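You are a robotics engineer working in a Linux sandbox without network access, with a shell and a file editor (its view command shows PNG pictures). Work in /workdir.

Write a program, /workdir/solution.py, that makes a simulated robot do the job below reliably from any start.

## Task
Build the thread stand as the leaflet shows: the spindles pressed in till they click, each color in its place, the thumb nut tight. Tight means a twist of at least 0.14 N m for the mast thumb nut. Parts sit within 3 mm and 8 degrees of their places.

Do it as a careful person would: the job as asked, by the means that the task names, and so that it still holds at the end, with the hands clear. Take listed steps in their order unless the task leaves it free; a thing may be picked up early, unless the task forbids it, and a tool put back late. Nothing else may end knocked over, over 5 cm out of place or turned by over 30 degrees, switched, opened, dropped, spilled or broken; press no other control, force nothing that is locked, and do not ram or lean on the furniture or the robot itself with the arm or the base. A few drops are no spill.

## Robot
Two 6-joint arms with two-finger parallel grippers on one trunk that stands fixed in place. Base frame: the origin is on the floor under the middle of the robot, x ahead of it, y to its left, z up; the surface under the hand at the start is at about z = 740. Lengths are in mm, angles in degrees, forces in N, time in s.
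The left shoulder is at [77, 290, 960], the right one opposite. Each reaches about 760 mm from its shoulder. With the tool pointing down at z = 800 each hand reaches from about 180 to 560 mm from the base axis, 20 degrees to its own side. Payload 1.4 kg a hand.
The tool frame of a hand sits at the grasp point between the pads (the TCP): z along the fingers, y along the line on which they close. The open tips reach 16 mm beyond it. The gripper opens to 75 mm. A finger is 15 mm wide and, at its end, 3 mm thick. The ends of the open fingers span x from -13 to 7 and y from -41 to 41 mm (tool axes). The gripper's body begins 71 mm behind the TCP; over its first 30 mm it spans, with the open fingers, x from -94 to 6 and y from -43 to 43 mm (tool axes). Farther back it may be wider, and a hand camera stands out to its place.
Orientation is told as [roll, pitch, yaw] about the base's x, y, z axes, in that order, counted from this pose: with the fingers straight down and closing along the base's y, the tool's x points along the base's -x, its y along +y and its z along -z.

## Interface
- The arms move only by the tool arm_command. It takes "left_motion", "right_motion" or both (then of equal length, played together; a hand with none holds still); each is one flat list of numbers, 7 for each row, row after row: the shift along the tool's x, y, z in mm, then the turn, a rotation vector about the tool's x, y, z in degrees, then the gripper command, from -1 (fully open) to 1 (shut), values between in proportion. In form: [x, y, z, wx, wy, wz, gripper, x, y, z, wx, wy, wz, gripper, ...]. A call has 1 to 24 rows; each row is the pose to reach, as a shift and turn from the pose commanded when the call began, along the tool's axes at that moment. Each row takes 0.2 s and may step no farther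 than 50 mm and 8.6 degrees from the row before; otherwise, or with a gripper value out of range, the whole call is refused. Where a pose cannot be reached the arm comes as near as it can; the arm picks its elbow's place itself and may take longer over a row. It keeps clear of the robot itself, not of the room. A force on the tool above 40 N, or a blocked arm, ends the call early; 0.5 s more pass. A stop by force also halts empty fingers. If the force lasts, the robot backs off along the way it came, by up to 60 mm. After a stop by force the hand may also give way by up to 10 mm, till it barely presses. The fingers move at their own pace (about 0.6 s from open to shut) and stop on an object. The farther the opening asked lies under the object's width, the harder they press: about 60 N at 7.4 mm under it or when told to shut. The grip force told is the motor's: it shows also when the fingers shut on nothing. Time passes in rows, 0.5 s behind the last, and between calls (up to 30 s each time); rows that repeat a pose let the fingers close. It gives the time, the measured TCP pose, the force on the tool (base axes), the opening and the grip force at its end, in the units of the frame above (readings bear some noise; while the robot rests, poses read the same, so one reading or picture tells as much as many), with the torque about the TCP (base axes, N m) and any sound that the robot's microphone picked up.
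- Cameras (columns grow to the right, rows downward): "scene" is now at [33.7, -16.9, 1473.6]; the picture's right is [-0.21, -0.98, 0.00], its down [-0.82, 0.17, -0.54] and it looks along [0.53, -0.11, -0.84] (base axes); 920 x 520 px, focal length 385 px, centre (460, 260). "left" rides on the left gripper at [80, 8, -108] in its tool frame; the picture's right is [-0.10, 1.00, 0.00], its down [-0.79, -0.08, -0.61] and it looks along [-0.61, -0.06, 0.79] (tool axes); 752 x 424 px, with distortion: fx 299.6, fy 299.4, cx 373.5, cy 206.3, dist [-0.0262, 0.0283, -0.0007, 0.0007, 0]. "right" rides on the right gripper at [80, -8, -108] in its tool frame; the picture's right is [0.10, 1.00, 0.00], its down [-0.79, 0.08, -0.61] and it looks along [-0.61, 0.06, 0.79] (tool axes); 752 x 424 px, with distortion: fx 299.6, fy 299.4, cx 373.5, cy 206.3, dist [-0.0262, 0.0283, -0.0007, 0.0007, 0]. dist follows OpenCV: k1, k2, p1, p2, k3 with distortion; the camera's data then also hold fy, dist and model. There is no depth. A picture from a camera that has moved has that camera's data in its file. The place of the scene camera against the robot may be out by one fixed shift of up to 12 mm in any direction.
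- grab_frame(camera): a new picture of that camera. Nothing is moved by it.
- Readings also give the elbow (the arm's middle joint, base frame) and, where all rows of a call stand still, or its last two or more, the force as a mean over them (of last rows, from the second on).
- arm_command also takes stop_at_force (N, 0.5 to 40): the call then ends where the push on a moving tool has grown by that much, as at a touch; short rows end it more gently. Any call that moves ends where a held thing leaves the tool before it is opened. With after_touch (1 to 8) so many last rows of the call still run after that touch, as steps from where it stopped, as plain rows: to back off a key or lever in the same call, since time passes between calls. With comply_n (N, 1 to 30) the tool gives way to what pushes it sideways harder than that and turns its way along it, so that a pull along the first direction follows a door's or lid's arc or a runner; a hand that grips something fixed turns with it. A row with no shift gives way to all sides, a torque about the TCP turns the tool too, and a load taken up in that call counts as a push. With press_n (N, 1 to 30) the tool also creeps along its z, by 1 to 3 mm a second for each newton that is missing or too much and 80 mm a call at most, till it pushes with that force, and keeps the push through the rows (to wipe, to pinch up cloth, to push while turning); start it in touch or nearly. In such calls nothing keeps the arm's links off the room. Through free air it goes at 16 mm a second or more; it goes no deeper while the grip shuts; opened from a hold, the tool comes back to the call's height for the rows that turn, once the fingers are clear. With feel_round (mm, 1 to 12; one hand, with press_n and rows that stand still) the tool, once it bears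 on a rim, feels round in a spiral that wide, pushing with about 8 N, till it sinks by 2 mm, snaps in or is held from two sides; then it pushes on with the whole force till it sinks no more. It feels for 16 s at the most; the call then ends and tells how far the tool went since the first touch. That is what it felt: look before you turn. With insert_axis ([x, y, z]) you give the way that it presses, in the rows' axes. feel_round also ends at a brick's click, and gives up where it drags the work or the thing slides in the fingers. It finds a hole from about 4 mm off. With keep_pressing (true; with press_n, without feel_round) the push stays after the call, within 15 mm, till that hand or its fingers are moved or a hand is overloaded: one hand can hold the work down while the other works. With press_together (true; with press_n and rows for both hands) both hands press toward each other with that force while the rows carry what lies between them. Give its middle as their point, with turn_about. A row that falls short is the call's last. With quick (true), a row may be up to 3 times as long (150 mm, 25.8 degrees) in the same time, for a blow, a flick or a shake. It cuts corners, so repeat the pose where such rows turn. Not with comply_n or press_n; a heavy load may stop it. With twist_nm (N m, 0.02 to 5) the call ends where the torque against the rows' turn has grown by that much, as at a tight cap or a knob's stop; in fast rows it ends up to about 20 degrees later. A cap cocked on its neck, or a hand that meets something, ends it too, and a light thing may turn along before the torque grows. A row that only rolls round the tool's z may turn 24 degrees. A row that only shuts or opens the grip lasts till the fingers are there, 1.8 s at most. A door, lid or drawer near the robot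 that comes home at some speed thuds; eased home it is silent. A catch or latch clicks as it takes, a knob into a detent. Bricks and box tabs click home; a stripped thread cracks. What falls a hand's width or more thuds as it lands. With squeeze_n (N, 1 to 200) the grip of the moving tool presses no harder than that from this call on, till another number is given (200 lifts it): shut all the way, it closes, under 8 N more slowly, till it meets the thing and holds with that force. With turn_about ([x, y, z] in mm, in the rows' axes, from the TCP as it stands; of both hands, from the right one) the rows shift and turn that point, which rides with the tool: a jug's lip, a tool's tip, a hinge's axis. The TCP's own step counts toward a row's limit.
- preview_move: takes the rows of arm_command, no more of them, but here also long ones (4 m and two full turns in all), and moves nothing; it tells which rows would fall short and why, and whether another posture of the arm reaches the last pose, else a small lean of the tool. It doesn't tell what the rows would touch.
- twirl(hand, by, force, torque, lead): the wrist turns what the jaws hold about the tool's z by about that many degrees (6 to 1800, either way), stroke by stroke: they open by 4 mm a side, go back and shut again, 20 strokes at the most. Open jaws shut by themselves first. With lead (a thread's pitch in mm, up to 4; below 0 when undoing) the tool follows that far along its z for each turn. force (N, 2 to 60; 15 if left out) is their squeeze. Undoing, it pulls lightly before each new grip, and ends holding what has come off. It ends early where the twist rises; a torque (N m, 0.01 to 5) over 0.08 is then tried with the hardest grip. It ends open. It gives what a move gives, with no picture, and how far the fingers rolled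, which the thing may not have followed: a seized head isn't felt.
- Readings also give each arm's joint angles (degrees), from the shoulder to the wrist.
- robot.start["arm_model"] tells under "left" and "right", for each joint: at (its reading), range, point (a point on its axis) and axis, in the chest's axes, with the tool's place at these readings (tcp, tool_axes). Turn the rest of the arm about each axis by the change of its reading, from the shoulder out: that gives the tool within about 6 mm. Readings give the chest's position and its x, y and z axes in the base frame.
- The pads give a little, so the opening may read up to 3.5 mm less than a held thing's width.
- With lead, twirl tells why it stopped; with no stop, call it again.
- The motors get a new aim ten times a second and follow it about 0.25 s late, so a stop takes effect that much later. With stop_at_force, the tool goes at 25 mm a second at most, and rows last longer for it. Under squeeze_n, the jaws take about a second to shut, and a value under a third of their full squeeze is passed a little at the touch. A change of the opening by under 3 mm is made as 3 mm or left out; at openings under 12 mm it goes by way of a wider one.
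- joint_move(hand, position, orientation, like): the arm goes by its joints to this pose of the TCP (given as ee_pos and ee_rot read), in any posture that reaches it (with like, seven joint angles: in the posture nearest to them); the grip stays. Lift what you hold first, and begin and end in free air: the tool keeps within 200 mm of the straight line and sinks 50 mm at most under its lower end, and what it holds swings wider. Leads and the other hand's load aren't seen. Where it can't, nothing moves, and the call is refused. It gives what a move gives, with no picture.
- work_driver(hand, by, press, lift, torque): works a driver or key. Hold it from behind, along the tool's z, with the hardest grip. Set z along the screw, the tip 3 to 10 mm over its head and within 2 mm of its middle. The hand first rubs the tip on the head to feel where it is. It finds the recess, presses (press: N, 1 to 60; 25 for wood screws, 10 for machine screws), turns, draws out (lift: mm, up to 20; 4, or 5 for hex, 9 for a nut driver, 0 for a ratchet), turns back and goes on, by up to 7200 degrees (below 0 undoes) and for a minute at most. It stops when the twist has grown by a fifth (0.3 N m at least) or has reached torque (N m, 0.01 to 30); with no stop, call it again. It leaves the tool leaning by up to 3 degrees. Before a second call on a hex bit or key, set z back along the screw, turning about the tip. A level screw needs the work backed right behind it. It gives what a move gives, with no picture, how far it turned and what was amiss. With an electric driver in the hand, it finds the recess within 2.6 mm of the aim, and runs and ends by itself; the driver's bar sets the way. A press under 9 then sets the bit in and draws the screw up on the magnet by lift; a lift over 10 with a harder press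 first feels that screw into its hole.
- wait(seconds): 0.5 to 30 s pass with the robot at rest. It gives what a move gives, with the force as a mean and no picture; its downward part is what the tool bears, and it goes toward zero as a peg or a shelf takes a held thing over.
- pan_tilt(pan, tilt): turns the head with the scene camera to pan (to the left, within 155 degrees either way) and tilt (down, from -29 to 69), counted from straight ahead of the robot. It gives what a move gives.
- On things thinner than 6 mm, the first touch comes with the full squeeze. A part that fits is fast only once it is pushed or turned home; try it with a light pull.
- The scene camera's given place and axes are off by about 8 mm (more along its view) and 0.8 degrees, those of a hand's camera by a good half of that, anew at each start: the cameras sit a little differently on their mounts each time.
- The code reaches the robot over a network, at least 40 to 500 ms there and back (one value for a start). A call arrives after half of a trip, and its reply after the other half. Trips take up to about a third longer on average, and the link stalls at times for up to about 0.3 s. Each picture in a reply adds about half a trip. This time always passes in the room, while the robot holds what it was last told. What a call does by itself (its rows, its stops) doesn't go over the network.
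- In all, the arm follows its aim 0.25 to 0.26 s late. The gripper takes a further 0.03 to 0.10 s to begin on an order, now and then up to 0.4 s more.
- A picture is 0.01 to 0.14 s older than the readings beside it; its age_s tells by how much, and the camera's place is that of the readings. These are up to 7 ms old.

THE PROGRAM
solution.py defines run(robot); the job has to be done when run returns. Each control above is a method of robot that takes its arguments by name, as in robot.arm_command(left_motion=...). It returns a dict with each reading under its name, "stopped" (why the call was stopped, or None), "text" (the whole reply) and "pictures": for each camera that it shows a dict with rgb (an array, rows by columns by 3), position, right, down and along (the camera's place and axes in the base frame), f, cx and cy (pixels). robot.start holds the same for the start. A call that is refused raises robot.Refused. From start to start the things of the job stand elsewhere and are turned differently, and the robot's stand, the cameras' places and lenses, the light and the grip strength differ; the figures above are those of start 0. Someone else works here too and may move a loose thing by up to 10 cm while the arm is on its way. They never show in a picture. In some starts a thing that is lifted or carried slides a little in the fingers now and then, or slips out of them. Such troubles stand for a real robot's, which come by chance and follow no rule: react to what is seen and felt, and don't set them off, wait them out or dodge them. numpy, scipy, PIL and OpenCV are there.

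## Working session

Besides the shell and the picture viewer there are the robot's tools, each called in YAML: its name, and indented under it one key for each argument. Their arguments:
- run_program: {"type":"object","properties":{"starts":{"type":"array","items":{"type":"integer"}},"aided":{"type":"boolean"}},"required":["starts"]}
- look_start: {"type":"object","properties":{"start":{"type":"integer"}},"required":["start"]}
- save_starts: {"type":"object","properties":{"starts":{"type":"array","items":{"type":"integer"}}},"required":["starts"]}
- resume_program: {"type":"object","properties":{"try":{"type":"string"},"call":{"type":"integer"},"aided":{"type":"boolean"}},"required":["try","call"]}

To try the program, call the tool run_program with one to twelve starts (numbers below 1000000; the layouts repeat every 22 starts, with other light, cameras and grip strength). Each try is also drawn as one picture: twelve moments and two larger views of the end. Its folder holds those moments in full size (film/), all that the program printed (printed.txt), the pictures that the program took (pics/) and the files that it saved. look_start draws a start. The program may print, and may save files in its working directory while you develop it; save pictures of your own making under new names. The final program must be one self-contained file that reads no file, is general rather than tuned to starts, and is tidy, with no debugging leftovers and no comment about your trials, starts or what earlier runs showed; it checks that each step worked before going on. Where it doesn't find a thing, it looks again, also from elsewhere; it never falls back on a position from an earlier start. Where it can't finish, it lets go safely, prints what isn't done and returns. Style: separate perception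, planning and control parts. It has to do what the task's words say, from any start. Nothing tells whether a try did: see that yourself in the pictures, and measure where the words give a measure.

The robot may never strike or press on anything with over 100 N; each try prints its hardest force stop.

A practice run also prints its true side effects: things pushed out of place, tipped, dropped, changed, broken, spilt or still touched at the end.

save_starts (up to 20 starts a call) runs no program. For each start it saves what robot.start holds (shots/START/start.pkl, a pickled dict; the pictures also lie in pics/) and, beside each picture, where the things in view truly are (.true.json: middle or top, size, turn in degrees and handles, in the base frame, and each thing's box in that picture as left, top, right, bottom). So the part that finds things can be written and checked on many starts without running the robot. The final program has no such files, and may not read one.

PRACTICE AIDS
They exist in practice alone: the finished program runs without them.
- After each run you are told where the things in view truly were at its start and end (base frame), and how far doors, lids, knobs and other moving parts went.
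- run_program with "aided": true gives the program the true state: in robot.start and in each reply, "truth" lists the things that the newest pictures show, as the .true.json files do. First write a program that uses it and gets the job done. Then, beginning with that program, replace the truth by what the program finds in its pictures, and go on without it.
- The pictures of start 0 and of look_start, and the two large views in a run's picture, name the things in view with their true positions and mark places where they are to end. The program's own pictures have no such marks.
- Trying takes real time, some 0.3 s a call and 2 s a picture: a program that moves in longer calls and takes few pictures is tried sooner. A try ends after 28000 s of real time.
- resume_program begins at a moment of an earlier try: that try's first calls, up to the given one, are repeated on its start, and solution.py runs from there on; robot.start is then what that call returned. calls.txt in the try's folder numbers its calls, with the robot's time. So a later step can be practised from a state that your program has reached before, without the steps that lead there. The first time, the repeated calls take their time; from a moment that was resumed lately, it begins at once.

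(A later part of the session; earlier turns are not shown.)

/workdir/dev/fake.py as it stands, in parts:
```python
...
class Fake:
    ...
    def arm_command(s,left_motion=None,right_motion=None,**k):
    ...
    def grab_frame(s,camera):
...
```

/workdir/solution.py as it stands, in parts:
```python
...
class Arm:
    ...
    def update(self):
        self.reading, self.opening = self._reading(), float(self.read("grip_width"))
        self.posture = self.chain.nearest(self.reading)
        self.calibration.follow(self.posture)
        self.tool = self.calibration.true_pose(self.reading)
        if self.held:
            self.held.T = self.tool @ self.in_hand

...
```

```bash
cd /workdir && sed -n 3300,3422p solution.py; ls dev | head -100; sed -n 600,800p runs/062_start161/calls.txt | awk '{printf "%s:%s:%s  ", $1,$2,substr($4,1,4)} END {print ""}'
```

```text
        return parts

    def move_aside(self, part):
        """Moves a part to a free spot if a hand can get at it. Tells whether it could."""
        world = self.world
        if world.holder_of(part):
            put_aside(world, world.holder_of(part))
            return True
        take_stock(world)
        bring_within_reach(world, part)
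        transfer = plan_staging(world, part)
        if transfer:
            take(world, part, transfer)
            set_down(world, transfer.arm, transfer.goal)
        return transfer is not None

    def fetch(self, part, place):
        """Gets the part into a hand that can bring it to its place, by way of free spots if need be."""
        world = self.world
        for _ in range(7):
            bring_within_reach(world, part)
            goal, rise = world.pose_of(place), part.kind.entry + HOVER
            transfer = plan_transfer(world, part, goal, rise + 10)
            if transfer is None:
                self.make_room(part)
                continue
            if part.has_to_click and transfer.final and stands_in(world, part, place):
                return take(world, part, transfer, 0.0)
            is_threaded = norm(place_of(part.T - goal)[:2]) < 5
            take(world, part, transfer, max(rise - height_over(goal, part.T), 10) if is_threaded else LIFT)
            if transfer.final:
                return
            set_down(world, transfer.arm, transfer.goal)
        raise Mishap(f"no hand can bring the {part.name} to its place")

    def make_room(self, part):
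        """Moves something out of the way of a part that no hand can grip, or else pushes the part into the open."""
        world = self.world
        neighbours = [other for other in world.placed(part) if other.kind.stands and not other.place
                      and norm(other.middle - part.middle) < 120]
        if any(self.move_aside(other)
               for other in sorted(neighbours, key=lambda other: norm(other.middle - part.middle))):
            return
        for bar in world.bars:
            if norm((part.middle - bar.middle)[:2]) < 270:
                return self.reach_under(bar, part)
        push = plan_push(world, part)
        if push is None:
            part.dead_ends.append(part.middle)
            part.lose()
            raise Mishap(f"no hand can get at the {part.name}")
        shove(world, part, push)

    def clear_away(self, part):
        for _ in range(5):
            if self.move_aside(part):
                return
            self.make_room(part)
        raise Mishap(f"no hand can get at the {part.name}")

    def reach_under(self, bar, part):
        """Takes the bar off the mast for as long as it takes to move the part to a free spot."""
        place = bar.place
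        self.world.unseat(bar, 2.0)
        self.to_do.insert(0, bar.name)
        self.persist(self.clear_away, bar)
        self.persist(self.clear_away, part)
        self.fit(BAR, [place])

    def install(self, part, place):
        world = self.world
        if not world.holder_of(part):
            view = take_stock(world, part)
            if is_found_in_place(world, part, place) and not part.has_to_click:
                return world.seat(part, place)
            if part.T is not None and part.level and seems_moved(view, part):
                part.doubt = 12.0
            self.fetch(part, place)
        arm = world.holder_of(part)
        put_in(world, arm, place)
        if not sits_in_place(world, [arm, other_arm(world, arm)], part, place):
            raise Mishap(f"the {part.name} doesn't sit in its place")
        if part.has_to_click:
            raise Mishap(f"the {part.name} hasn't clicked yet")
        world.seat(part, place)

    def fasten(self, nut, place):
        """Sets the nut on its thread, runs it down, and tightens it on the bar once that stands square."""
        world, bar = self.world, place.host
        if not nut.place:
            self.install(nut, place)
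        screwing = Screwing(world, nut)
        screwing.approach()
        screwing.run_down(1.0)
        if abs(world.skew_of(bar) - 1) > 1.5:
            screwing.pause_to_centre_bar(1.5)
        screwing.turn_home()
        if world.skew_of(bar) < -3:  # a bar that is dragged round to its stop resists as a seated nut does
            screwing.pause_to_centre_bar(min(world.skew_of(bar) + 6.5, 1.5))
            screwing.turn_home()
        screwing.tighten()
        screwing.leave()

    def finish(self):
        """Puts down what is still held, and takes the hands away."""
        for arm in self.world.arms:
            try:
                withdraw(self.world, arm)
                if arm.held:
                    put_aside(self.world, arm)
                park(self.world, arm)
            except Exception as trouble:
                print(f"The {arm.name} hand couldn't be cleared: {trouble}.")


def run(robot):
    job = Job(robot)
    try:
        job.run()
        print("The thread stand is built.")
    except Exception as trouble:
        print(f"Stopped: {trouble}. Not done: {', '.join(job.to_do)}.")
    job.finish()
__pycache__
aided.py
ba0.py
build.py
built_038.py
built_044.py
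built_053.py
built_054.py
built_060.py
built_061.py
cal.py
cal0.pkl
cal1.pkl
cal2.py
cal3.py
cal4.py
cal5.py
cal6.py
cov2.py
covmap.py
cp.py
ctl.py
dbg.py
dims.py
dims2.py
ed.py
fake.py
fingers.py
fr.py
inject.py
kin.py
lab.py
lg.sh
lint.py
mastcov.py
mastwhy.py
mont.py
mv.py
nutmap.py
offline.py
ov.py
push_test.py
rec_test.py
routes.py
rs.sh
skews.py
sl.sh
slender.pkl
slender_set.py
slender_show.py
slender_test.py
sm.sh
solution_dev.py
src_044
src_046
src_047
src_053
src_060
st.py
sv.py
t.py
torque_test.py
tracing.py
vis.py
wrap.py
600:1167.7:arm_  601:1167.7:grab  602:1171.8:arm_  603:1173.2:arm_  604:1173.2:grab  605:1175.5:arm_  606:1176.7:arm_  607:1177.6:arm_  608:1180.2:arm_  609:1181.6:arm_  610:1182.8:arm_  611:1183.8:arm_  612:1186.6:arm_  613:1187.8:arm_  614:1188.8:arm_  615:1189.7:arm_  616:1193.3:arm_  617:1193.4:grab  618:1193.6:grab  619:1197.9:arm_  620:1201.7:arm_  621:1205.0:arm_  622:1208.4:arm_  623:1208.5:grab  624:1211.7:arm_  625:1215.7:arm_  626:1215.8:grab  627:1219.7:arm_  628:1219.8:grab  629:1222.7:arm_  630:1223.8:arm_  631:1224.8:arm_  632:1225.8:arm_  633:1227.6:arm_  634:1230.4:arm_  635:1230.4:grab  636:1236.9:arm_  637:1238.7:arm_  638:1239.9:arm_  639:1239.9:grab  640:1244.2:arm_  641:1247.5:arm_  642:1247.6:grab  643:1250.4:arm_  644:1251.8:arm_  645:1251.8:grab  646:1252.7:grab  647:1256.6:arm_  648:1257.9:arm_  649:1258.9:arm_  650:1259.9:arm_  651:1263.5:arm_  652:1263.5:grab  653:1264.2:grab  654:1268.6:arm_  655:1272.0:arm_  656:1272.8:arm_  657:1274.4:arm_  658:1274.5:grab  659:1278.0:arm_  660:1278.0:grab  661:1281.0:arm_  662:1283.4:arm_  663:1283.5:grab  664:1286.7:arm_  665:1286.8:grab  666:1289.0:arm_  667:1290.4:arm_  668:1291.5:arm_  669:1300.7:arm_  670:1305.8:arm_  671:1307.0:arm_  672:1316.9:arm_  673:1322.1:arm_  674:1330.8:arm_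  675:1335.8:arm_  676:1337.0:arm_  677:1346.6:arm_  678:1351.8:arm_  679:1351.9:grab  680:1354.0:arm_  681:1363.7:arm_  682:1368.8:arm_  683:1370.0:arm_  684:1371.0:arm_  685:1380.6:arm_  686:1385.9:arm_  687:1387.1:arm_  688:1397.7:arm_  689:1402.9:arm_  690:1404.0:arm_  691:1405.2:arm_  692:1406.2:arm_  693:1416.6:arm_  694:1421.8:arm_  695:1421.8:grab  696:1423.9:arm_  697:1433.4:arm_  698:1438.6:arm_  699:1439.8:arm_  700:1440.7:arm_  701:1451.9:arm_  702:1457.1:arm_  703:1458.2:arm_  704:1459.2:arm_  705:1468.6:arm_  706:1473.8:arm_  707:1475.0:arm_  708:1475.9:arm_  709:1477.1:arm_  710:1486.7:arm_  711:1492.3:arm_  712:1492.3:grab  713:1494.4:arm_  714:1495.4:arm_  715:1505.8:arm_  716:1511.2:arm_  717:1512.3:arm_  718:1522.0:arm_  719:1527.0:arm_  720:1528.0:arm_  721:1529.0:arm_  722:1530.3:arm_  723:1540.3:arm_  724:1545.5:arm_  725:1545.6:grab  726:1547.6:arm_  727:1548.6:arm_  728:1557.3:arm_  729:1562.5:arm_  730:1562.6:grab  731:1564.6:arm_  732:1574.3:arm_  733:1579.5:arm_  734:1579.5:grab  735:1581.6:arm_  736:1582.5:arm_  737:1592.8:arm_  738:1598.0:arm_  739:1598.1:grab  740:1602.7:arm_  741:1606.1:arm_  742:1607.9:arm_  743:1609.9:arm_  744:1610.0:grab  745:1613.5:arm_  746:1613.5:grab  747:1616.5:arm_  748:1617.6:arm_  749:1619.8:arm_  750:1620.8:arm_  751:1624.3:arm_  752:1624.4:grab  753:1626.1:arm_  754:1628.2:arm_  755:1628.2:grab  756:1631.7:arm_  757:1631.8:grab  758:1634.7:arm_  759:1637.0:arm_  760:1637.1:grab  761:1640.2:arm_  762:1641.2:arm_  763:1647.0:arm_  764:1647.8:join  765:1650.7:arm_  766:1650.8:grab  767:1653.2:arm_  768:1654.4:arm_  769:1660.8:arm_  770:1665.9:arm_  771:1666.0:grab  772:1673.0:arm_  773:1677.8:arm_  774:1677.9:grab  775:1679.9:arm_  776:1681.1:arm_  777:1687.1:arm_  778:1692.1:arm_  779:1692.2:grab  780:1699.0:arm_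  781:1703.8:arm_  782:1703.9:grab  783:1710.5:arm_  784:1715.3:arm_  785:1715.3:grab  786:1717.3:arm_  787:1723.1:arm_  788:1728.1:arm_  789:1728.1:grab  790:1730.0:arm_  791:1731.2:arm_  792:1737.4:arm_  793:1742.4:arm_  794:1742.4:grab  795:1744.3:arm_  796:1749.9:arm_  797:1754.8:arm_  798:1754.9:grab  799:1756.7:arm_  800:1762.3:arm_  
```

```bash
cd /workdir && cat dev/torque_test.py; cat dev/solution_dev.py; cat dev/wrap.py | head -120; grep -n "def close_and_twist" -A32 solution.py; grep -n "crack\|sound" solution.py
```

```text
import tracing, numpy as np
from n_job import *
def angles(arm):
    arm.link.view('scene')
    t={e['name']:e for e in tracing.STATE['truth']}
    return [[v for k,v in t[n].items() if 'turn' in k or 'yaw' in k] if n in t else None for n in ('mast thumb nut','square mast')]
def body(job,w):
    nut,=(p for p in w.parts if p.kind is NUT)
    s=Screwing(w,nut); arm=s.arm
    stroke=s.stroke
    def logged(*a):
        r=stroke(*a); print('stroke',a,round(float(r),1),angles(arm)); return r
    s.stroke=logged
    s.angle=s.first
    s.tighten()
    arm.settle(s._tools(s.first),across=1.5,along=1.5,tries=3)
    arm.close(55)
    for a in range(0,31,2):
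        arm.play(arm.calibration.reading_for(s._tools(np.array([s.first-a]*3))))
        M=arm.read('ft_torque')[2]+np.cross(place_of(arm.tool)-place_of(nut.T),arm.read('ft_force'))[2]/1000
        print('aim',a,'hand %.1f'%(s.first-bearing(axis_of(arm.tool))),'M %.2f'%M,angles(arm),arm.link.heard)
        if M>0.5: break
def curve(job,w):
    nut,=(p for p in w.parts if p.kind is NUT)
    s=Screwing(w,nut); arm=s.arm
    s.angle=s.first
    for span in (120,120,35): s.stroke(20,SNUG,span); s.look()
    for k in range(9):
        arm.settle(s._tools(s.first),across=1.5,along=1.5,tries=3)
        arm.close(200); out=[]
        for a in range(0,28,3):
            arm.play(arm.calibration.reading_for(s._tools(np.array([s.first-a]*3))))
            M=arm.read('ft_torque')[2]+np.cross(place_of(arm.tool)-place_of(nut.T),arm.read('ft_force'))[2]/1000
            n,m=angles(arm); out.append('%s:%.2f'%(n and m and int(n[0]-m[0]),M))
        print(*out,arm.link.heard)
        arm.open_to(s.OPENING,arm.calibration.reading_for(s._tools(s.first-np.arange(27,-1,-3))))
        s.look()
import sys;sys.path[:0]=['/workdir/src','/workdir/dev']
import n_job,tracing,traceback
def run(robot):
    try: n_job.run(tracing.Spy(robot))
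    except Exception: tracing.log(traceback.format_exc());print(traceback.format_exc())
    finally: tracing.log('END',tracing.STATE['clock']);tracing.save()
"wraps long lines in src at a comprehension clause or comma"
import glob,io,tokenize,ast,sys
LIM=120
def once(s,skip):
    lines=s.split('\n');stack=[];cands={}
    toks=list(tokenize.generate_tokens(io.StringIO(s).readline))
    for i,t in enumerate(toks):
        r,c=t.start
        if t.type==tokenize.OP and t.string in ')]}': stack.pop()
        line=lines[r-1] if r<=len(lines) else ''
        if stack and len(line)>LIM and 'trace(' not in line and line[:c].strip() and t.type not in (tokenize.NL,tokenize.COMMENT):
            prev=toks[i-1]
            kind=0 if t.string=='for' else 1 if t.string in('if','and','or','else') else 1.5 if prev.string==',' and t.string not in ')]}' else 2.5 if t.string in ('+','*','/','&') and line[c-1]==' ' and line[c+1]==' ' else None
            if kind==1.5:
                # not inside a for target
                j=i-1;d=0
                while j>0:
                    x=toks[j].string
                    if x in ')]}' and x: d+=1
                    elif x in '([{' and x:
                        d-=1
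                        if d<0: break
                    elif d==0 and x=='in': break
                    elif d==0 and x=='for': kind=None;break
                    j-=1
            ind=stack[-1]
            if kind is not None and len(line[:c].rstrip())<=LIM and ind+len(line[c:])<=LIM and ind<c-8:
                cands.setdefault(r,[]).append((3*len(stack)+kind-c/200+(len(line[c:])<14)*1,c,ind))
        if t.type==tokenize.OP and t.string in '([{': stack.append(c+1)
    for r in sorted(cands):
        score,c,ind=min(cands[r])
        if score>7.6: continue
        line=lines[r-1];lines[r-1:r]=[line[:c].rstrip(),' '*ind+line[c:]]
        print('\n'.join(lines[r-1:r+1]))
        return '\n'.join(lines)
for f in sorted(glob.glob('/workdir/src/*.py')):
    s=s0=open(f).read()
    while (n:=once(s,0)): s=n
    assert ast.dump(ast.parse(s))==ast.dump(ast.parse(s0))
    if len(sys.argv)>1: open(f,'w').write(s)
2550:    def close_and_twist(self, force, aims, torque):
2551-        """Grips and goes through the aims. Tells whether the torque against their turn grew to this."""
2552-        self.grip = 1.0
2553-        return "torque" in (self.play([self.aim, self.aim, *aims], squeeze_n=force, twist_nm=torque) or "")
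2554-
2555-
2556-# ======================================================================== control: handling the parts
2557-
2558-HOVER = 7.0
2559-
2560-
2561-def parking_reading(arm):
2562-    return tool_pose((220, 430 * arm.side, 1010), 25 * arm.side)
2563-
2564-
2565-def travel(world, arm, T):
2566-    posture = arm.postures_for(T)
2567-    route = arm.chain.slack(posture) > -1 and plan_route(arm, world, posture)
2568-    if not route:
2569-        arm.snags.append(posture)
2570-        raise Mishap(f"the {arm.name} arm has no free way")
2571-    arm.follow(route)
2572-
2573-
2574-def park(world, arm):
2575-    if norm(place_of(arm.reading) - place_of(parking_reading(arm))) > 20:
2576-        travel(world, arm, arm.calibration.true_pose(parking_reading(arm)))
2577-
2578-
2579-def other_arm(world, arm):
2580-    return next(other for other in world.arms if other is not arm)
2581-
2582-
530:        self.sound = np.array([not grip.makeshift for grip in grips])
1996:                    again = [Access(arm, world, part, lying, True, kind.sound | handy) for arm in world.arms]
2010:    places = [Access(arm, world, part, goal, False, part.kind.sound, rise, 4.0) for arm in world.arms]
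2023:    return any(Access(arm, later, part, part.T, True, part.kind.sound).costs.min() < 4 for arm in world.arms)
2354:        return any("snap" in sound or "click" in sound for sound in self.heard)
```

```bash
cd /workdir && ls runs/062_start161/pics | grep png | tail -n 50 | tr '\n' ' '; cat dev/mont.py | head -30
```

```text
780_right.png 785_right.png 789_right.png 795_right.png 800_right.png 802_right.png 808_right.png 811_right.png 813_right.png 816_right.png 822_right.png 827_right.png 831_right.png 836_right.png 839_right.png 842_right.png 846_right.png 851_right.png 855_right.png 860_right.png 864_right.png 869_scene.png 873_right.png 875_right.png 878_right.png 880_right.png 885_right.png 887_right.png 892_right.png 895_right.png 897_right.png 900_right.png 906_right.png 911_right.png 913_right.png 921_right.png 924_right.png 926_right.png 929_right.png 935_right.png 941_right.png 946_right.png 952_right.png 956_right.png 961_right.png 963_right.png 968_right.png 972_left.png 978_right.png 983_left.png import pickle,sys,cv2,numpy as np
def mont(ims,cols,path):
    h=max(i.shape[0] for i in ims);w=max(i.shape[1] for i in ims);rows=(len(ims)+cols-1)//cols
    W=np.zeros((rows*h,cols*w,3),np.uint8)
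    for k,i in enumerate(ims): W[(k//cols)*h:(k//cols)*h+i.shape[0],(k%cols)*w:(k%cols)*w+i.shape[1]]=i
    cv2.imwrite(path,W[...,::-1])
def lab(im,t):
    im=np.ascontiguousarray(im);cv2.putText(im,str(t),(4,16),0,.55,(0,0,0),3);cv2.putText(im,str(t),(4,16),0,.55,(255,255,0),1);return im
if __name__=='__main__':
    S=pickle.load(open(sys.argv[1]+'/shots.pkl','rb'));idx=eval(sys.argv[2]);cols=int(sys.argv[3]);sc=float(sys.argv[4]) if len(sys.argv)>4 else 1
    box=eval(sys.argv[5]) if len(sys.argv)>5 else None
    ims=[]
    for i in idx:
        im=S[i]['rgb']
        if box: im=im[box[1]:box[3],box[0]:box[2]]
        if S[i]['cam']!='scene': im=im[::-1,::-1]
        ims.append(lab(cv2.resize(im,None,fx=sc,fy=sc,interpolation=cv2.INTER_CUBIC),f"{i} {S[i]['tag']}"))
    mont(ims,cols,'/workdir/v/m.png')
```

```bash
cd /workdir && grep -n "def plan_strokes" -A28 solution.py; grep -n "^class Link" -A60 solution.py; grep -n "def play" -A45 solution.py | head -90; grep -n "^TIGHT\|^SNUG" solution.py
```

```text
2158:def plan_strokes(world, nut):
2159-    """An arm, and the grip and the turns about the nut's axis with which it can best turn the nut clockwise."""
2160-    plans, without = [], [nut, *world.arms]
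2161-    for arm in world.arms:
2162-        angles = bearing(place_of(nut.T) - arm.shoulder) + steps(90, 3)[::-1]
2163-        for tilt in (45, 50, 55, 60, 65, 70):
2164-            grip = Grip(over_tips(4.5, 7, tilt), 28, 7, tilt)
2165-            tools = pose(turn_about(Z, angles), place_of(nut.T)) @ grip.holding
2166-            costs = posture_costs(arm, world, tools, without, 7.0)
2167-            costs += crowding_costs(hand_shape(arm.side, opening_for(NUT, grip)), tools, world, without)
2168-            free = np.flatnonzero(np.isfinite(costs))
2169-            arc = max(np.split(free, np.flatnonzero(np.diff(free) > 1) + 1), key=len)
2170-            while len(arc) > 38:
2171-                arc = arc[1:] if costs[arc[0]] > costs[arc[-1]] else arc[:-1]
2172-            if len(arc) > 8:
2173-                plans.append((tilt / 5 - len(arc), (arm, grip, angles[arc[0]], angles[arc[-1]])))
2174-    return cheapest(plans)
2175-
2176-
2177-def plan_pinch(world, bar, goal):
2178-    """An arm and a tool pose at which its fingers shut on an outer wire of the bar, with the bar at goal; or None."""
2179-    grips = [Grip((-48, y, 4), 2.5, 8, tilt, lean, cost=tilt_cost(tilt, 55) + (lean / 20) ** 2)
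2180-             for y in (-75, 75) for tilt in range(30, 71, 10) for lean in (-15, 0, 15)]
2181-    tools = goal @ np.array([grip.holding for grip in grips])
2182-    openings = np.full(len(tools), PINCH_OPENING)
2183-    plans = []
2184-    for arm in world.arms:
2185-        costs = holding_costs(arm, world, bar, goal, tools, openings, 0.0, 3.0)
2186-        plans += [(cost + grip.cost, (arm, tool)) for grip, tool, cost in zip(grips, tools, costs)]
2334:class Link:
2335-    """The robot's controls, its latest readings, and what its microphone picked up."""
2336-
2337-    def __init__(self, robot):
2338-        self.robot, self.readings, self.arms, self.heard = robot, robot.start, [], []
2339-
2340-    def call(self, name, **arguments):
2341-        try:
2342-            reply = getattr(self.robot, name)(**arguments)
2343-        except self.robot.Refused as refusal:
2344-            raise Mishap(f"{name} was refused: {refusal}")
2345-        self.heard += [line for line in reply["text"].splitlines() if line.startswith("heard")]
2346-        if "left_ee_pos" in reply:
2347-            self.readings = reply
2348-            for arm in self.arms:
2349-                arm.update()
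2350-        return reply
2351-
2352-    @property
2353-    def has_heard_click(self):
2354-        return any("snap" in sound or "click" in sound for sound in self.heard)
2355-
2356-    def view(self, camera):
2357-        return View(self.call("grab_frame", camera=camera)["pictures"][camera])
2358-
2359-
2360-class Head:
2361-    """The camera on the robot's head, and its pose in the world's frame."""
2362-
2363-    def __init__(self, link, camera):
2364-        self.link, self.camera = link, camera
2365-
2366-    def view(self):
2367-        """A picture with the arms masked out."""
2368-        view = self.link.view("scene")
2369-        view.camera = self.camera
2370-        for arm in self.link.arms:
2371-            for body in arm.bodies:
2372-                view.blocked |= view.silhouette(*body, grow=8)
2373-        return view
2374-
2375-
2376-class Arm:
2377-    """One arm with its gripper and camera. Poses are true poses in the world's frame, but for the reading and the aim.
2378-
2379-    snags are the postures at which it was held up by something unforeseen, or to which it found no way.
2380-    """
2381-
2382-    STIFFNESS = np.array([80, 80, 80, 10, 10, 10.0])  # of the joints, in N m per radian
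2383-
2384-    def __init__(self, link, name):
2385-        self.link, self.name = link, name
2386-        self.side = 1 if name == "left" else -1
2387-        self.chain, self.mount = Chain(self.side), camera_mount(self.side)
2388-        self.held, self.in_hand, self.as_gripped = None, None, None
2389-        self.held_width, self.needs_regrip = 0.0, False
2390-        self.release_opening, self.snags = FULL_OPENING, []
2391-        self.aim, self.grip = self._reading(), -1.0
2392-        self.calibration = Calibration(self.chain, np.eye(4), self.chain.solve(self.aim))
2393-        self.update()
2394-        link.arms.append(self)
2449:    def play(self, aims, **options):
2450-        """Sends the arm through these aims, one row each. Gives the reason if it was stopped on the way."""
2451-        aims = self.chain.forward(self.chain.nearest(np.asarray(aims)))[0]
2452-        for first in range(0, len(aims), 24):
2453-            stopped = self._send(inverse(self.aim) @ aims[first:first + 24], **options)
2454-            self.aim = aims[first:first + 24][-1]
2455-            if stopped:
2456-                if self.held:
2457-                    self._send(pose(p=np.zeros((4, 3))))  # fingers that have lost their hold shut meanwhile
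2458-                self.aim = self.reading
2459-                self.jump(self.reading)
2460-            self.check_hold()
2461-            if stopped:
2462-                return stopped
2463-        return None
2464-
2465-    def _send(self, rows, **options):
2466-        rows = np.c_[place_of(rows), turn_of(axes_of(rows)), np.full(len(rows), self.grip)]
2467-        reply = self.link.call("arm_command", **{self.name + "_motion": rows.ravel().tolist()}, **options)
2468-        return reply["stopped"] or ("a pose is out of reach" if "out of reach" in reply["text"] else None)
2469-
2470-    def must_play(self, aims, **options):
2471-        stopped = self.play(aims, **options)
2472-        if stopped:
2473-            self.snags.append(self.posture)
2474-            raise Mishap(f"the {self.name} arm was stopped: {stopped}")
2475-
2476-    def jump(self, reading):
2477-        """Goes by the joints to a reading, which also makes the commanded pose known exactly."""
2478-        q = self.chain.nearest(reading)
2479-        reading = self.chain.forward(q)[0]
2480-        angles = Rotation.from_matrix(axes_of(reading) @ DOWN).as_euler("xyz", degrees=True)
2481-        reply = self.link.call("joint_move", hand=self.name, position=place_of(reading).tolist(),
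2482-                               orientation=angles.tolist(), like=[q[0], q[1], 0.0, *q[2:]])
2483-        self.aim = self.reading if reply["stopped"] else reading
2484-
2485-    def follow(self, route):
2486-        """Goes through the postures after the first, straight in the joints."""
2487-        start = self.chain.nearest(self.aim)
2488-        for end in route[1:]:
2489-            way = self.chain.forward(np.linspace(start, end, 21))[0]
2490-            moves = difference(way[1:], way[:-1])
2491-            length = 20 * max(norm(moves[:, :3]).max() / 40, norm(moves[:, 3:]).max() / 7.2)
2492-            pieces = int(length / 14) + 1
2493-            shares = np.concatenate([(piece + eased(length / pieces)) / pieces for piece in range(pieces)])
2494-            for postures in np.split(start + np.outer(shares, end - start), pieces):
2918:SNUG, TIGHT = 0.11, 0.24  # N m
```

```bash
cd /workdir && grep -n "def over_tips" -A8 solution.py; grep -n "^class Grip" -A32 solution.py; sed -n 2395,2448p solution.py
```

```text
481:def over_tips(height, depth, tilt):
482-    """The point on a part's axis at which a grip keeps the fingertips at this height."""
483-    return Z * (height + (15.7 - depth) * abs(np.cos(np.radians(tilt))) + 7.5 * abs(np.sin(np.radians(tilt))))
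484-
485-
486-def depth_for(overlap, tilt):
487-    """The depth of a grip at which the fingertips reach so far past a part's axis."""
488-    sine, cosine = np.sin(np.radians(tilt)), np.cos(np.radians(tilt))
489-    length, width = (15.7, 7.5) if sine * cosine > 0 else (15.2, 6.0)
455:class Grip:
456-    """A way to hold a part: the point on it that lies depth beyond the TCP, and the tool's angles, in a frame on it.
457-
458-    Fingers that close with a cant or a twist turn the part till it lies flat on the pads; span is the room that it
459-    takes up between them at first. A makeshift grip only serves to move the part to a handier place.
460-    """
461-
462-    def __init__(self, point, width, depth, tilt, lean=0.0, azimuth=0.0, cant=0.0, twist=0.0, span=None, cost=0.0,
463-                 makeshift=False, frame=np.eye(4)):
464-        R = turn_about(Z, azimuth) @ turn_about(X, lean) @ turn_about(-Y, tilt) @ DOWN
465-        tool = pose(R, point) @ at(0, 0, -depth)
466-        self.holding, self.closing = frame @ tool, frame @ moved(tool, np.array([0, 0, 0, cant, 0, twist]), point)
467-        self.width, self.span, self.cant, self.twist = width, span or width, cant, twist
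468-        self.cost, self.makeshift = cost, makeshift
469-
470-    def fits(self, opening):
471-        """Whether fingers that stop at this opening hold the part as meant."""
472-        return opening > 2.5 if self.width is None else max(self.width - 4.5, self.width / 4) < opening < self.width + 3
473-
474-
475-def scoops(height, span, depth):
476-    """Grips that take a round part anyhow, from whatever side a hand can reach."""
477-    return [Grip(height * Z, None, depth, tilt, lean, span=span, cost=20, makeshift=True)
478-            for tilt in range(-165, 181, 15) for lean in steps(80, 20)]
479-
480-
481-def over_tips(height, depth, tilt):
482-    """The point on a part's axis at which a grip keeps the fingertips at this height."""
483-    return Z * (height + (15.7 - depth) * abs(np.cos(np.radians(tilt))) + 7.5 * abs(np.sin(np.radians(tilt))))
484-
485-
486-def depth_for(overlap, tilt):
487-    """The depth of a grip at which the fingertips reach so far past a part's axis."""

    def read(self, key):
        return np.array(self.link.readings[f"{self.name}_{key}"], float)

    def _reading(self):
        turn = Rotation.from_euler("xyz", self.read("ee_rot"), degrees=True).as_matrix()
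        return pose(turn @ DOWN, self.read("ee_pos"))

    def update(self):
        self.reading, self.opening = self._reading(), float(self.read("grip_width"))
        self.posture = self.chain.nearest(self.reading)
        self.calibration.follow(self.posture)
        self.tool = self.calibration.true_pose(self.reading)
        if self.held:
            self.held.T = self.tool @ self.in_hand

    def hold(self, part, in_hand, needs_regrip):
        self.held, self.in_hand, self.as_gripped = part, in_hand, in_hand
        self.held_width, self.needs_regrip = self.opening, needs_regrip
        self.update()

    def check_hold(self):
        if self.held and self.opening < self.held_width / 3:
            part, self.held = self.held, None
            part.lose()
            raise Mishap(f"the {part.name} slipped out of the {self.name} hand")

    @property
    def shape(self):
        return hand_shape(self.side, round(self.opening))

    @property
    def bodies(self):
        """The hand and the forearm: their shapes and poses."""
        elbow, wrist = apply(self.calibration.robot_base, self.chain.forward(self.posture)[1][2:4])
        return [(self.shape, self.tool), (FOREARM, pose(swing(Z, wrist - elbow), elbow))]

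    @property
    def shoulder(self):
        return apply(self.calibration.robot_base, self.chain.points[0])

    def postures_for(self, tools):
        return self.chain.solve(self.calibration.reading_for(tools, rounds=2))

    def tools_at(self, postures):
        return nudged(self.calibration.robot_base @ self.chain.forward(postures)[0], self.calibration.error(postures))

    def view(self):
        """A picture from the hand's camera, with the gripper masked out."""
        view = self.link.view(self.name)
        view.camera = self.tool @ self.mount
        view.blocked |= view.silhouette(gripper_shape(round(self.opening)), self.tool, grow=3)
        return view
```

```bash
cd /workdir && cat > dev/measure_nut.py <<'EOF'
import numpy as np
from scipy.spatial.transform import Rotation
DOWN=np.diag([-1.,1,-1])
def run(robot):
    r=robot.start
    hand=min(('left','right'),key=lambda h:-r[h+'_ee_pos'][0])
    def R(r): return Rotation.from_euler('xyz',r[hand+'_ee_rot'],degrees=True).as_matrix()@DOWN
    def truth():
        t={e['name']:e for e in robot.grab_frame(camera=hand)['truth']}
        t.update({e['name']:e for e in robot.grab_frame(camera='scene')['truth']})
        return [[v for k,v in t[n].items() if 'turn' in k or 'yaw' in k] if n in t else None for n in ('mast thumb nut','square mast')]
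    print(hand,r[hand+'_ee_pos'],r[hand+'_grip_width'],truth())
    r=robot.arm_command(**{hand+'_motion':[0,0,0,0,0,0,1]*6},squeeze_n=55)
    axis=R(r).T@np.array([0,0,-1.])
    for k in range(16):
        M=r[hand+'_ft_torque'][2]+np.cross(-7*R(r)[:,2],r[hand+'_ft_force'])[2]/1000
        z=R(r)[:,2]
        print(2*k,'hand %.1f'%np.degrees(np.arctan2(z[1],z[0])),'M %.2f'%M,r[hand+'_grip_width'],truth(),[l for l in r['text'].splitlines() if l.startswith('heard')])
        if M>0.5: break
        r=robot.arm_command(**{hand+'_motion':[0,0,0,*(2*axis),1]*3},turn_about=[0,0,7])
EOF
cp dev/measure_nut.py solution.py
```

```text
(no output)
```

resume_program:
  try: "062_start161"
  call: 893
  aided: true

```text
start 161: the program ran to its end; ended at 1975 s after 50 calls; force stops 0; side effects: wj mast nut is still touched; picture: runs/063_start161/film.png
truly, at the start (base frame, mm): cone holder middle [496.0, 313.0, 754.0], turned -161.0 degrees; red thread cone middle [581.0, -415.0, 780.0], turned -107.0 degrees; cone holder middle [416.0, 241.0, 761.0], turned 175.0 degrees; yellow thread cone middle [466.0, -218.0, 780.0], turned -86.0 degrees; cone holder middle [590.0, 177.0, 765.0], turned -169.0 degrees; blue thread cone middle [381.0, -207.0, 769.0], turned 165.0 degrees; square mast middle [638.0, 114.0, 765.0], turned 44.0 degrees; guide bar middle [627.0, -270.0, 763.0], turned -90.0 degrees; wound bobbin middle [407.0, 3.0, 746.0], turned -12.0 degrees; spindle middle [473.0, 182.0, 797.0], turned -90.0 degrees; spindle middle [473.0, 140.0, 797.0], turned -90.0 degrees; spindle middle [473.0, 98.0, 797.0], turned -90.0 degrees; mast thumb nut middle [436.0, -340.0, 758.0], turned 118.0 degrees; jar sealer head middle [320.0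, 721.0, 1027.0], slid to 0.2 (shut 0.0, open 36.0); jar sealer middle [365.0, 730.0, 970.0], turned 0.0 degrees; thread stand base middle [504.0, -70.0, 771.0], turned -90.0 degrees
truly, at the end (base frame, mm): red thread cone middle [477.0, 5.0, 807.0], turned -57.0 degrees; cone holder middle [478.0, -70.0, 788.0], turned -158.0 degrees; yellow thread cone middle [478.0, -71.0, 807.0], turned -67.0 degrees; cone holder middle [477.0, -145.0, 788.0], turned 171.0 degrees; blue thread cone middle [476.0, -145.0, 807.0], turned 165.0 degrees; square mast middle [541.0, -71.0, 866.0], turned -5.0 degrees; guide bar middle [511.0, -67.0, 955.0], turned -98.0 degrees; wound bobbin middle [540.0, -150.0, 779.0], turned -29.0 degrees; spindle middle [479.0, 5.0, 799.0], turned -120.0 degrees; spindle middle [478.0, -70.0, 799.0], turned -111.0 degrees; spindle middle [477.0, -145.0, 799.0], turned -122.0 degrees; mast thumb nut middle [541.0, -71.0, 966.0], turned 36.0 degrees; thread stand base middle [503.0, -70.0, 771.0], turned -91.0 degrees; thread stand parts board middle [558.0, -70.0, 753.0], turned -90.0 degrees; jar sealer head middle [320.0, 721.0, 1027.0], slid to 0.2 (shut 0.0, open 36.0); jar sealer middle [365.0, 730.0, 970.0], turned 0.0 degrees
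truly, parts that move: jar sealer head slides from 0 (shut) to 36 (open) mm: 0.2 at the start, 0.2 to 0.2 on the way, 0.2 at the end; jar sealer pump slides from 0 (shut) to 40 (open) mm: -0 at the start, -0 to -0 on the way, -0 at the end
right [540.5, -86.0, 976.5] 42.2 [[48.0], [-3.0]]
0 hand 80.7 M -0.01 26.8 [[48.0], [-3.0]] []
2 hand 79.6 M 0.21 26.8 [[47.0], [-4.0]] []
4 hand 77.7 M 0.27 26.8 [[46.0], [-5.0]] []
6 hand 76.0 M 0.32 26.8 [[45.0], [-5.0]] []
8 hand 74.5 M 0.36 26.8 [[45.0], [-5.0]] []
10 hand 72.0 M 0.28 26.5 [[45.0], [-5.0]] []
12 hand 70.1 M 0.30 26.5 [[45.0], [-4.0]] []
14 hand 67.3 M 0.17 26.2 [[45.0], [-4.0]] []
16 hand 65.9 M 0.18 26.2 [[45.0], [-4.0]] []
18 hand 63.8 M 0.26 26.0 [[44.0], [-5.0]] []
20 hand 62.2 M 0.31 26.0 [[44.0], [-5.0]] []
22 hand 60.3 M 0.38 26.0 [[43.0], [-5.0]] []
24 hand 58.7 M 0.39 26.0 [[41.0], [-5.0]] []
26 hand 56.6 M 0.44 26.0 [[40.0], [-5.0]] []
28 hand 54.5 M 0.49 26.0 [[38.0], [-5.0]] []
30 hand 52.8 M 0.51 26.0 [[36.0], [-5.0]] []
```

```bash
cd /workdir && cp dev/built_061.py solution.py && md5sum solution.py runs/062_start161/solution.py
```

```text
295af87cc31cdf614c2269935c5eca56  solution.py
295af87cc31cdf614c2269935c5eca56  runs/062_start161/solution.py
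```

```bash
cd /workdir && md5sum solution.py dev/built_061.py runs/062_start167/solution.py && grep -n "^import\|^from\|open(\|pickle\|truth" solution.py; python3 - <<'EOF'
import cv2,glob,numpy as np,re
rows=[]
for s in (160,167,162,164):
    fs=sorted(glob.glob(f'/workdir/runs/062_start{s}/pics/*.png'),key=lambda f:int(re.findall(r'(\d+)_\w+\.png',f)[0]))
    fs=[f for f in fs if 'scene' not in f][-3:]
    ims=[]
    for f in fs:
        im=np.ascontiguousarray(cv2.imread(f)[::-1,::-1][:,126:626])
        cv2.putText(im,f"{s} {f.split('/')[-1]}",(4,16),0,.55,(0,255,255),2); ims.append(im)
    rows.append(np.hstack(ims))
cv2.imwrite('/workdir/v/ends062.png',np.vstack(rows))
EOF
```

```text
295af87cc31cdf614c2269935c5eca56  solution.py
295af87cc31cdf614c2269935c5eca56  dev/built_061.py
295af87cc31cdf614c2269935c5eca56  runs/062_start167/solution.py
11:import copy
12:from contextlib import suppress
13:from functools import cached_property, lru_cache
14:from itertools import permutations, product
16:import cv2
17:import numpy as np
18:from scipy.linalg import block_diag
19:from scipy.sparse.csgraph import dijkstra
20:from scipy.spatial import ConvexHull
21:from scipy.spatial.transform import Rotation
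2247:    def is_open(self, a, b):
2268:        if self.is_open(*self.ends):
2282:            blocked = next((leg for leg in unchecked if not self.is_open(*nodes[list(leg)])), None)
2304:        return next((each for each in safer if self.is_open(before, each) and self.is_open(each, after)), corner)
2316:            if is_idle and self.is_open(before, after):
```

View /workdir/v/ends062.png

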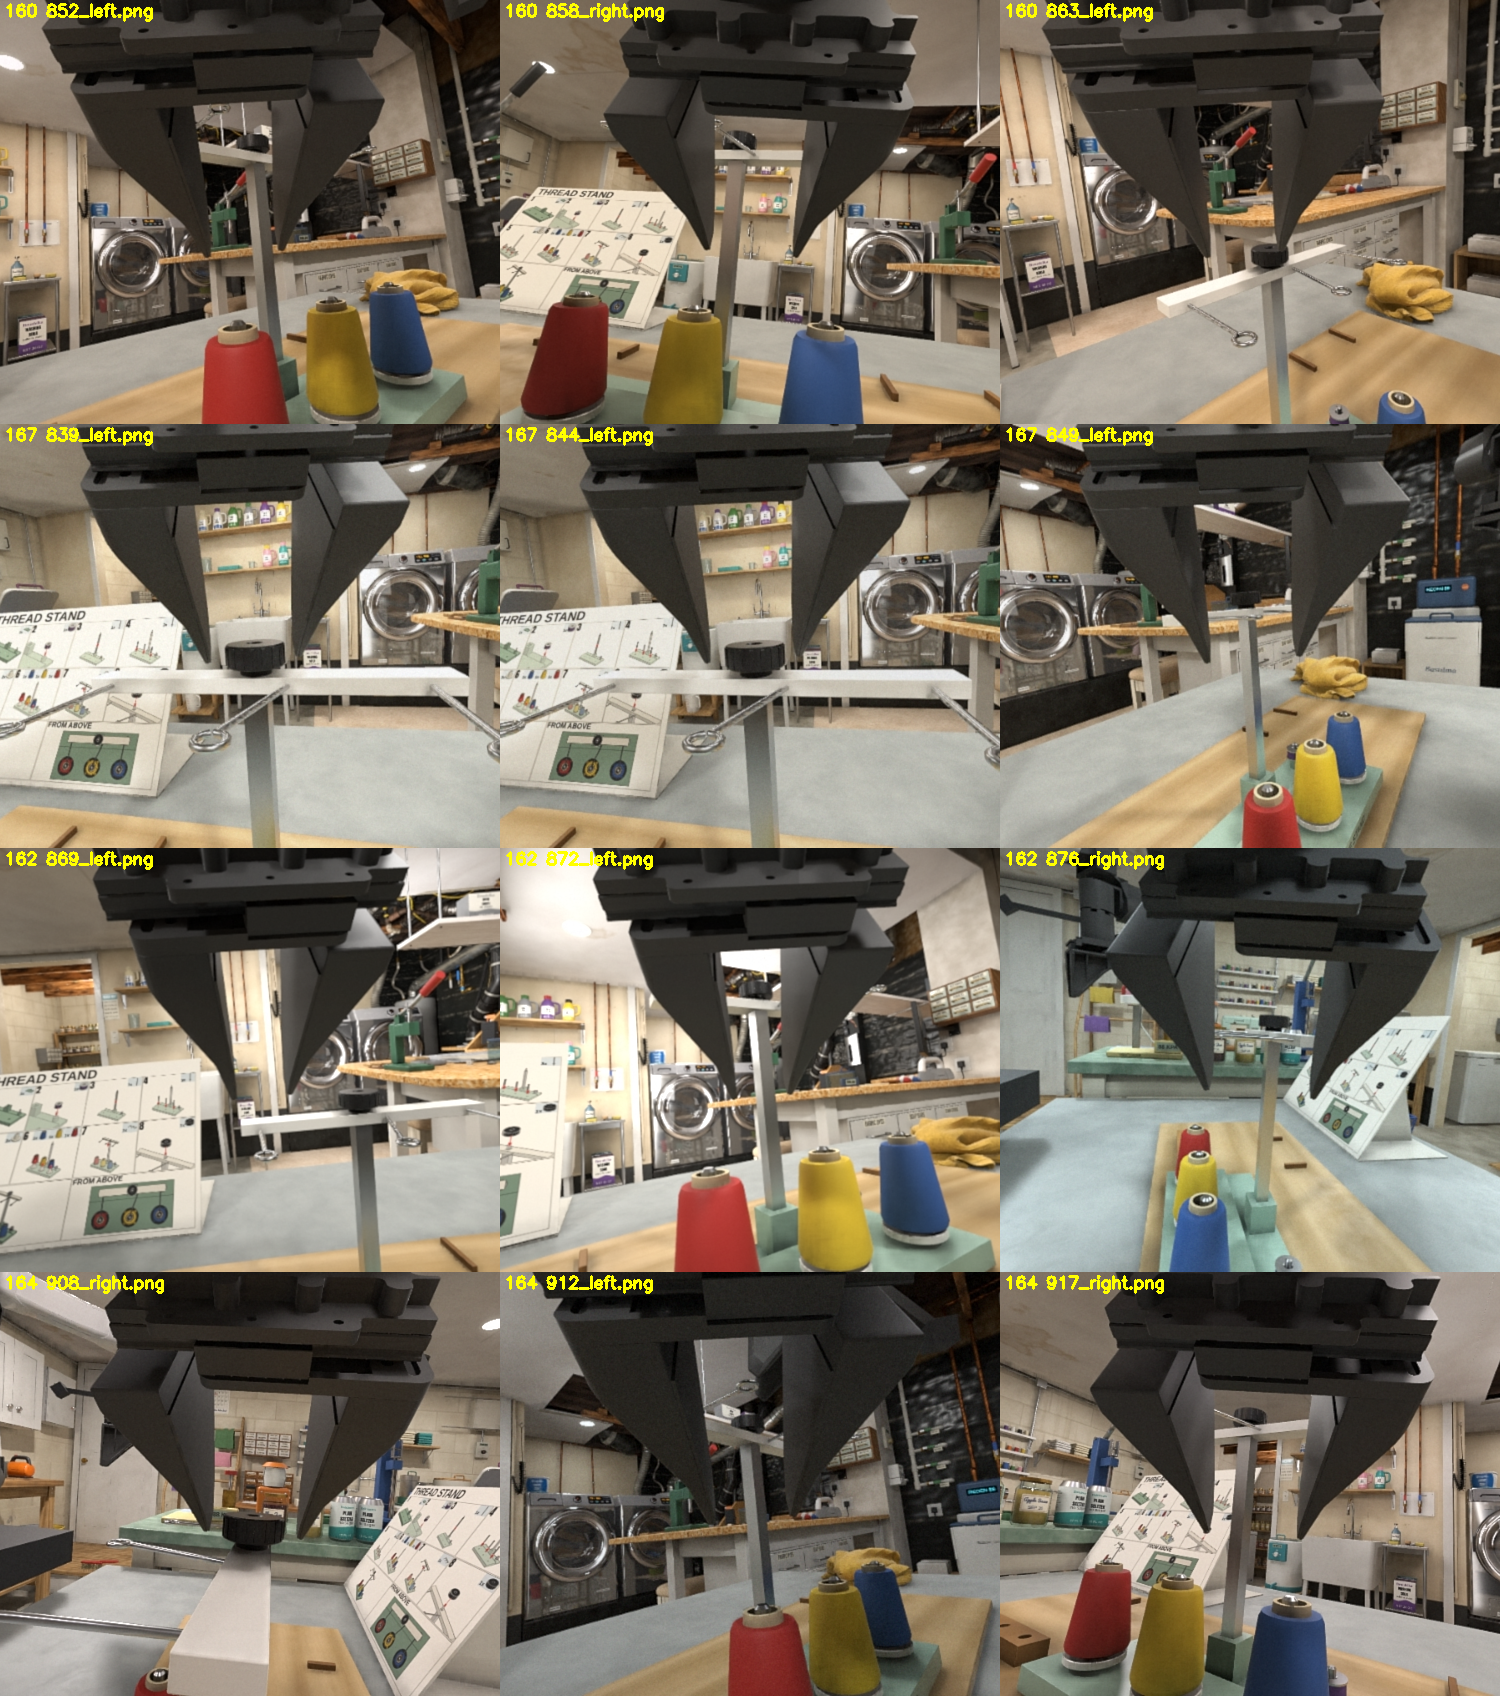

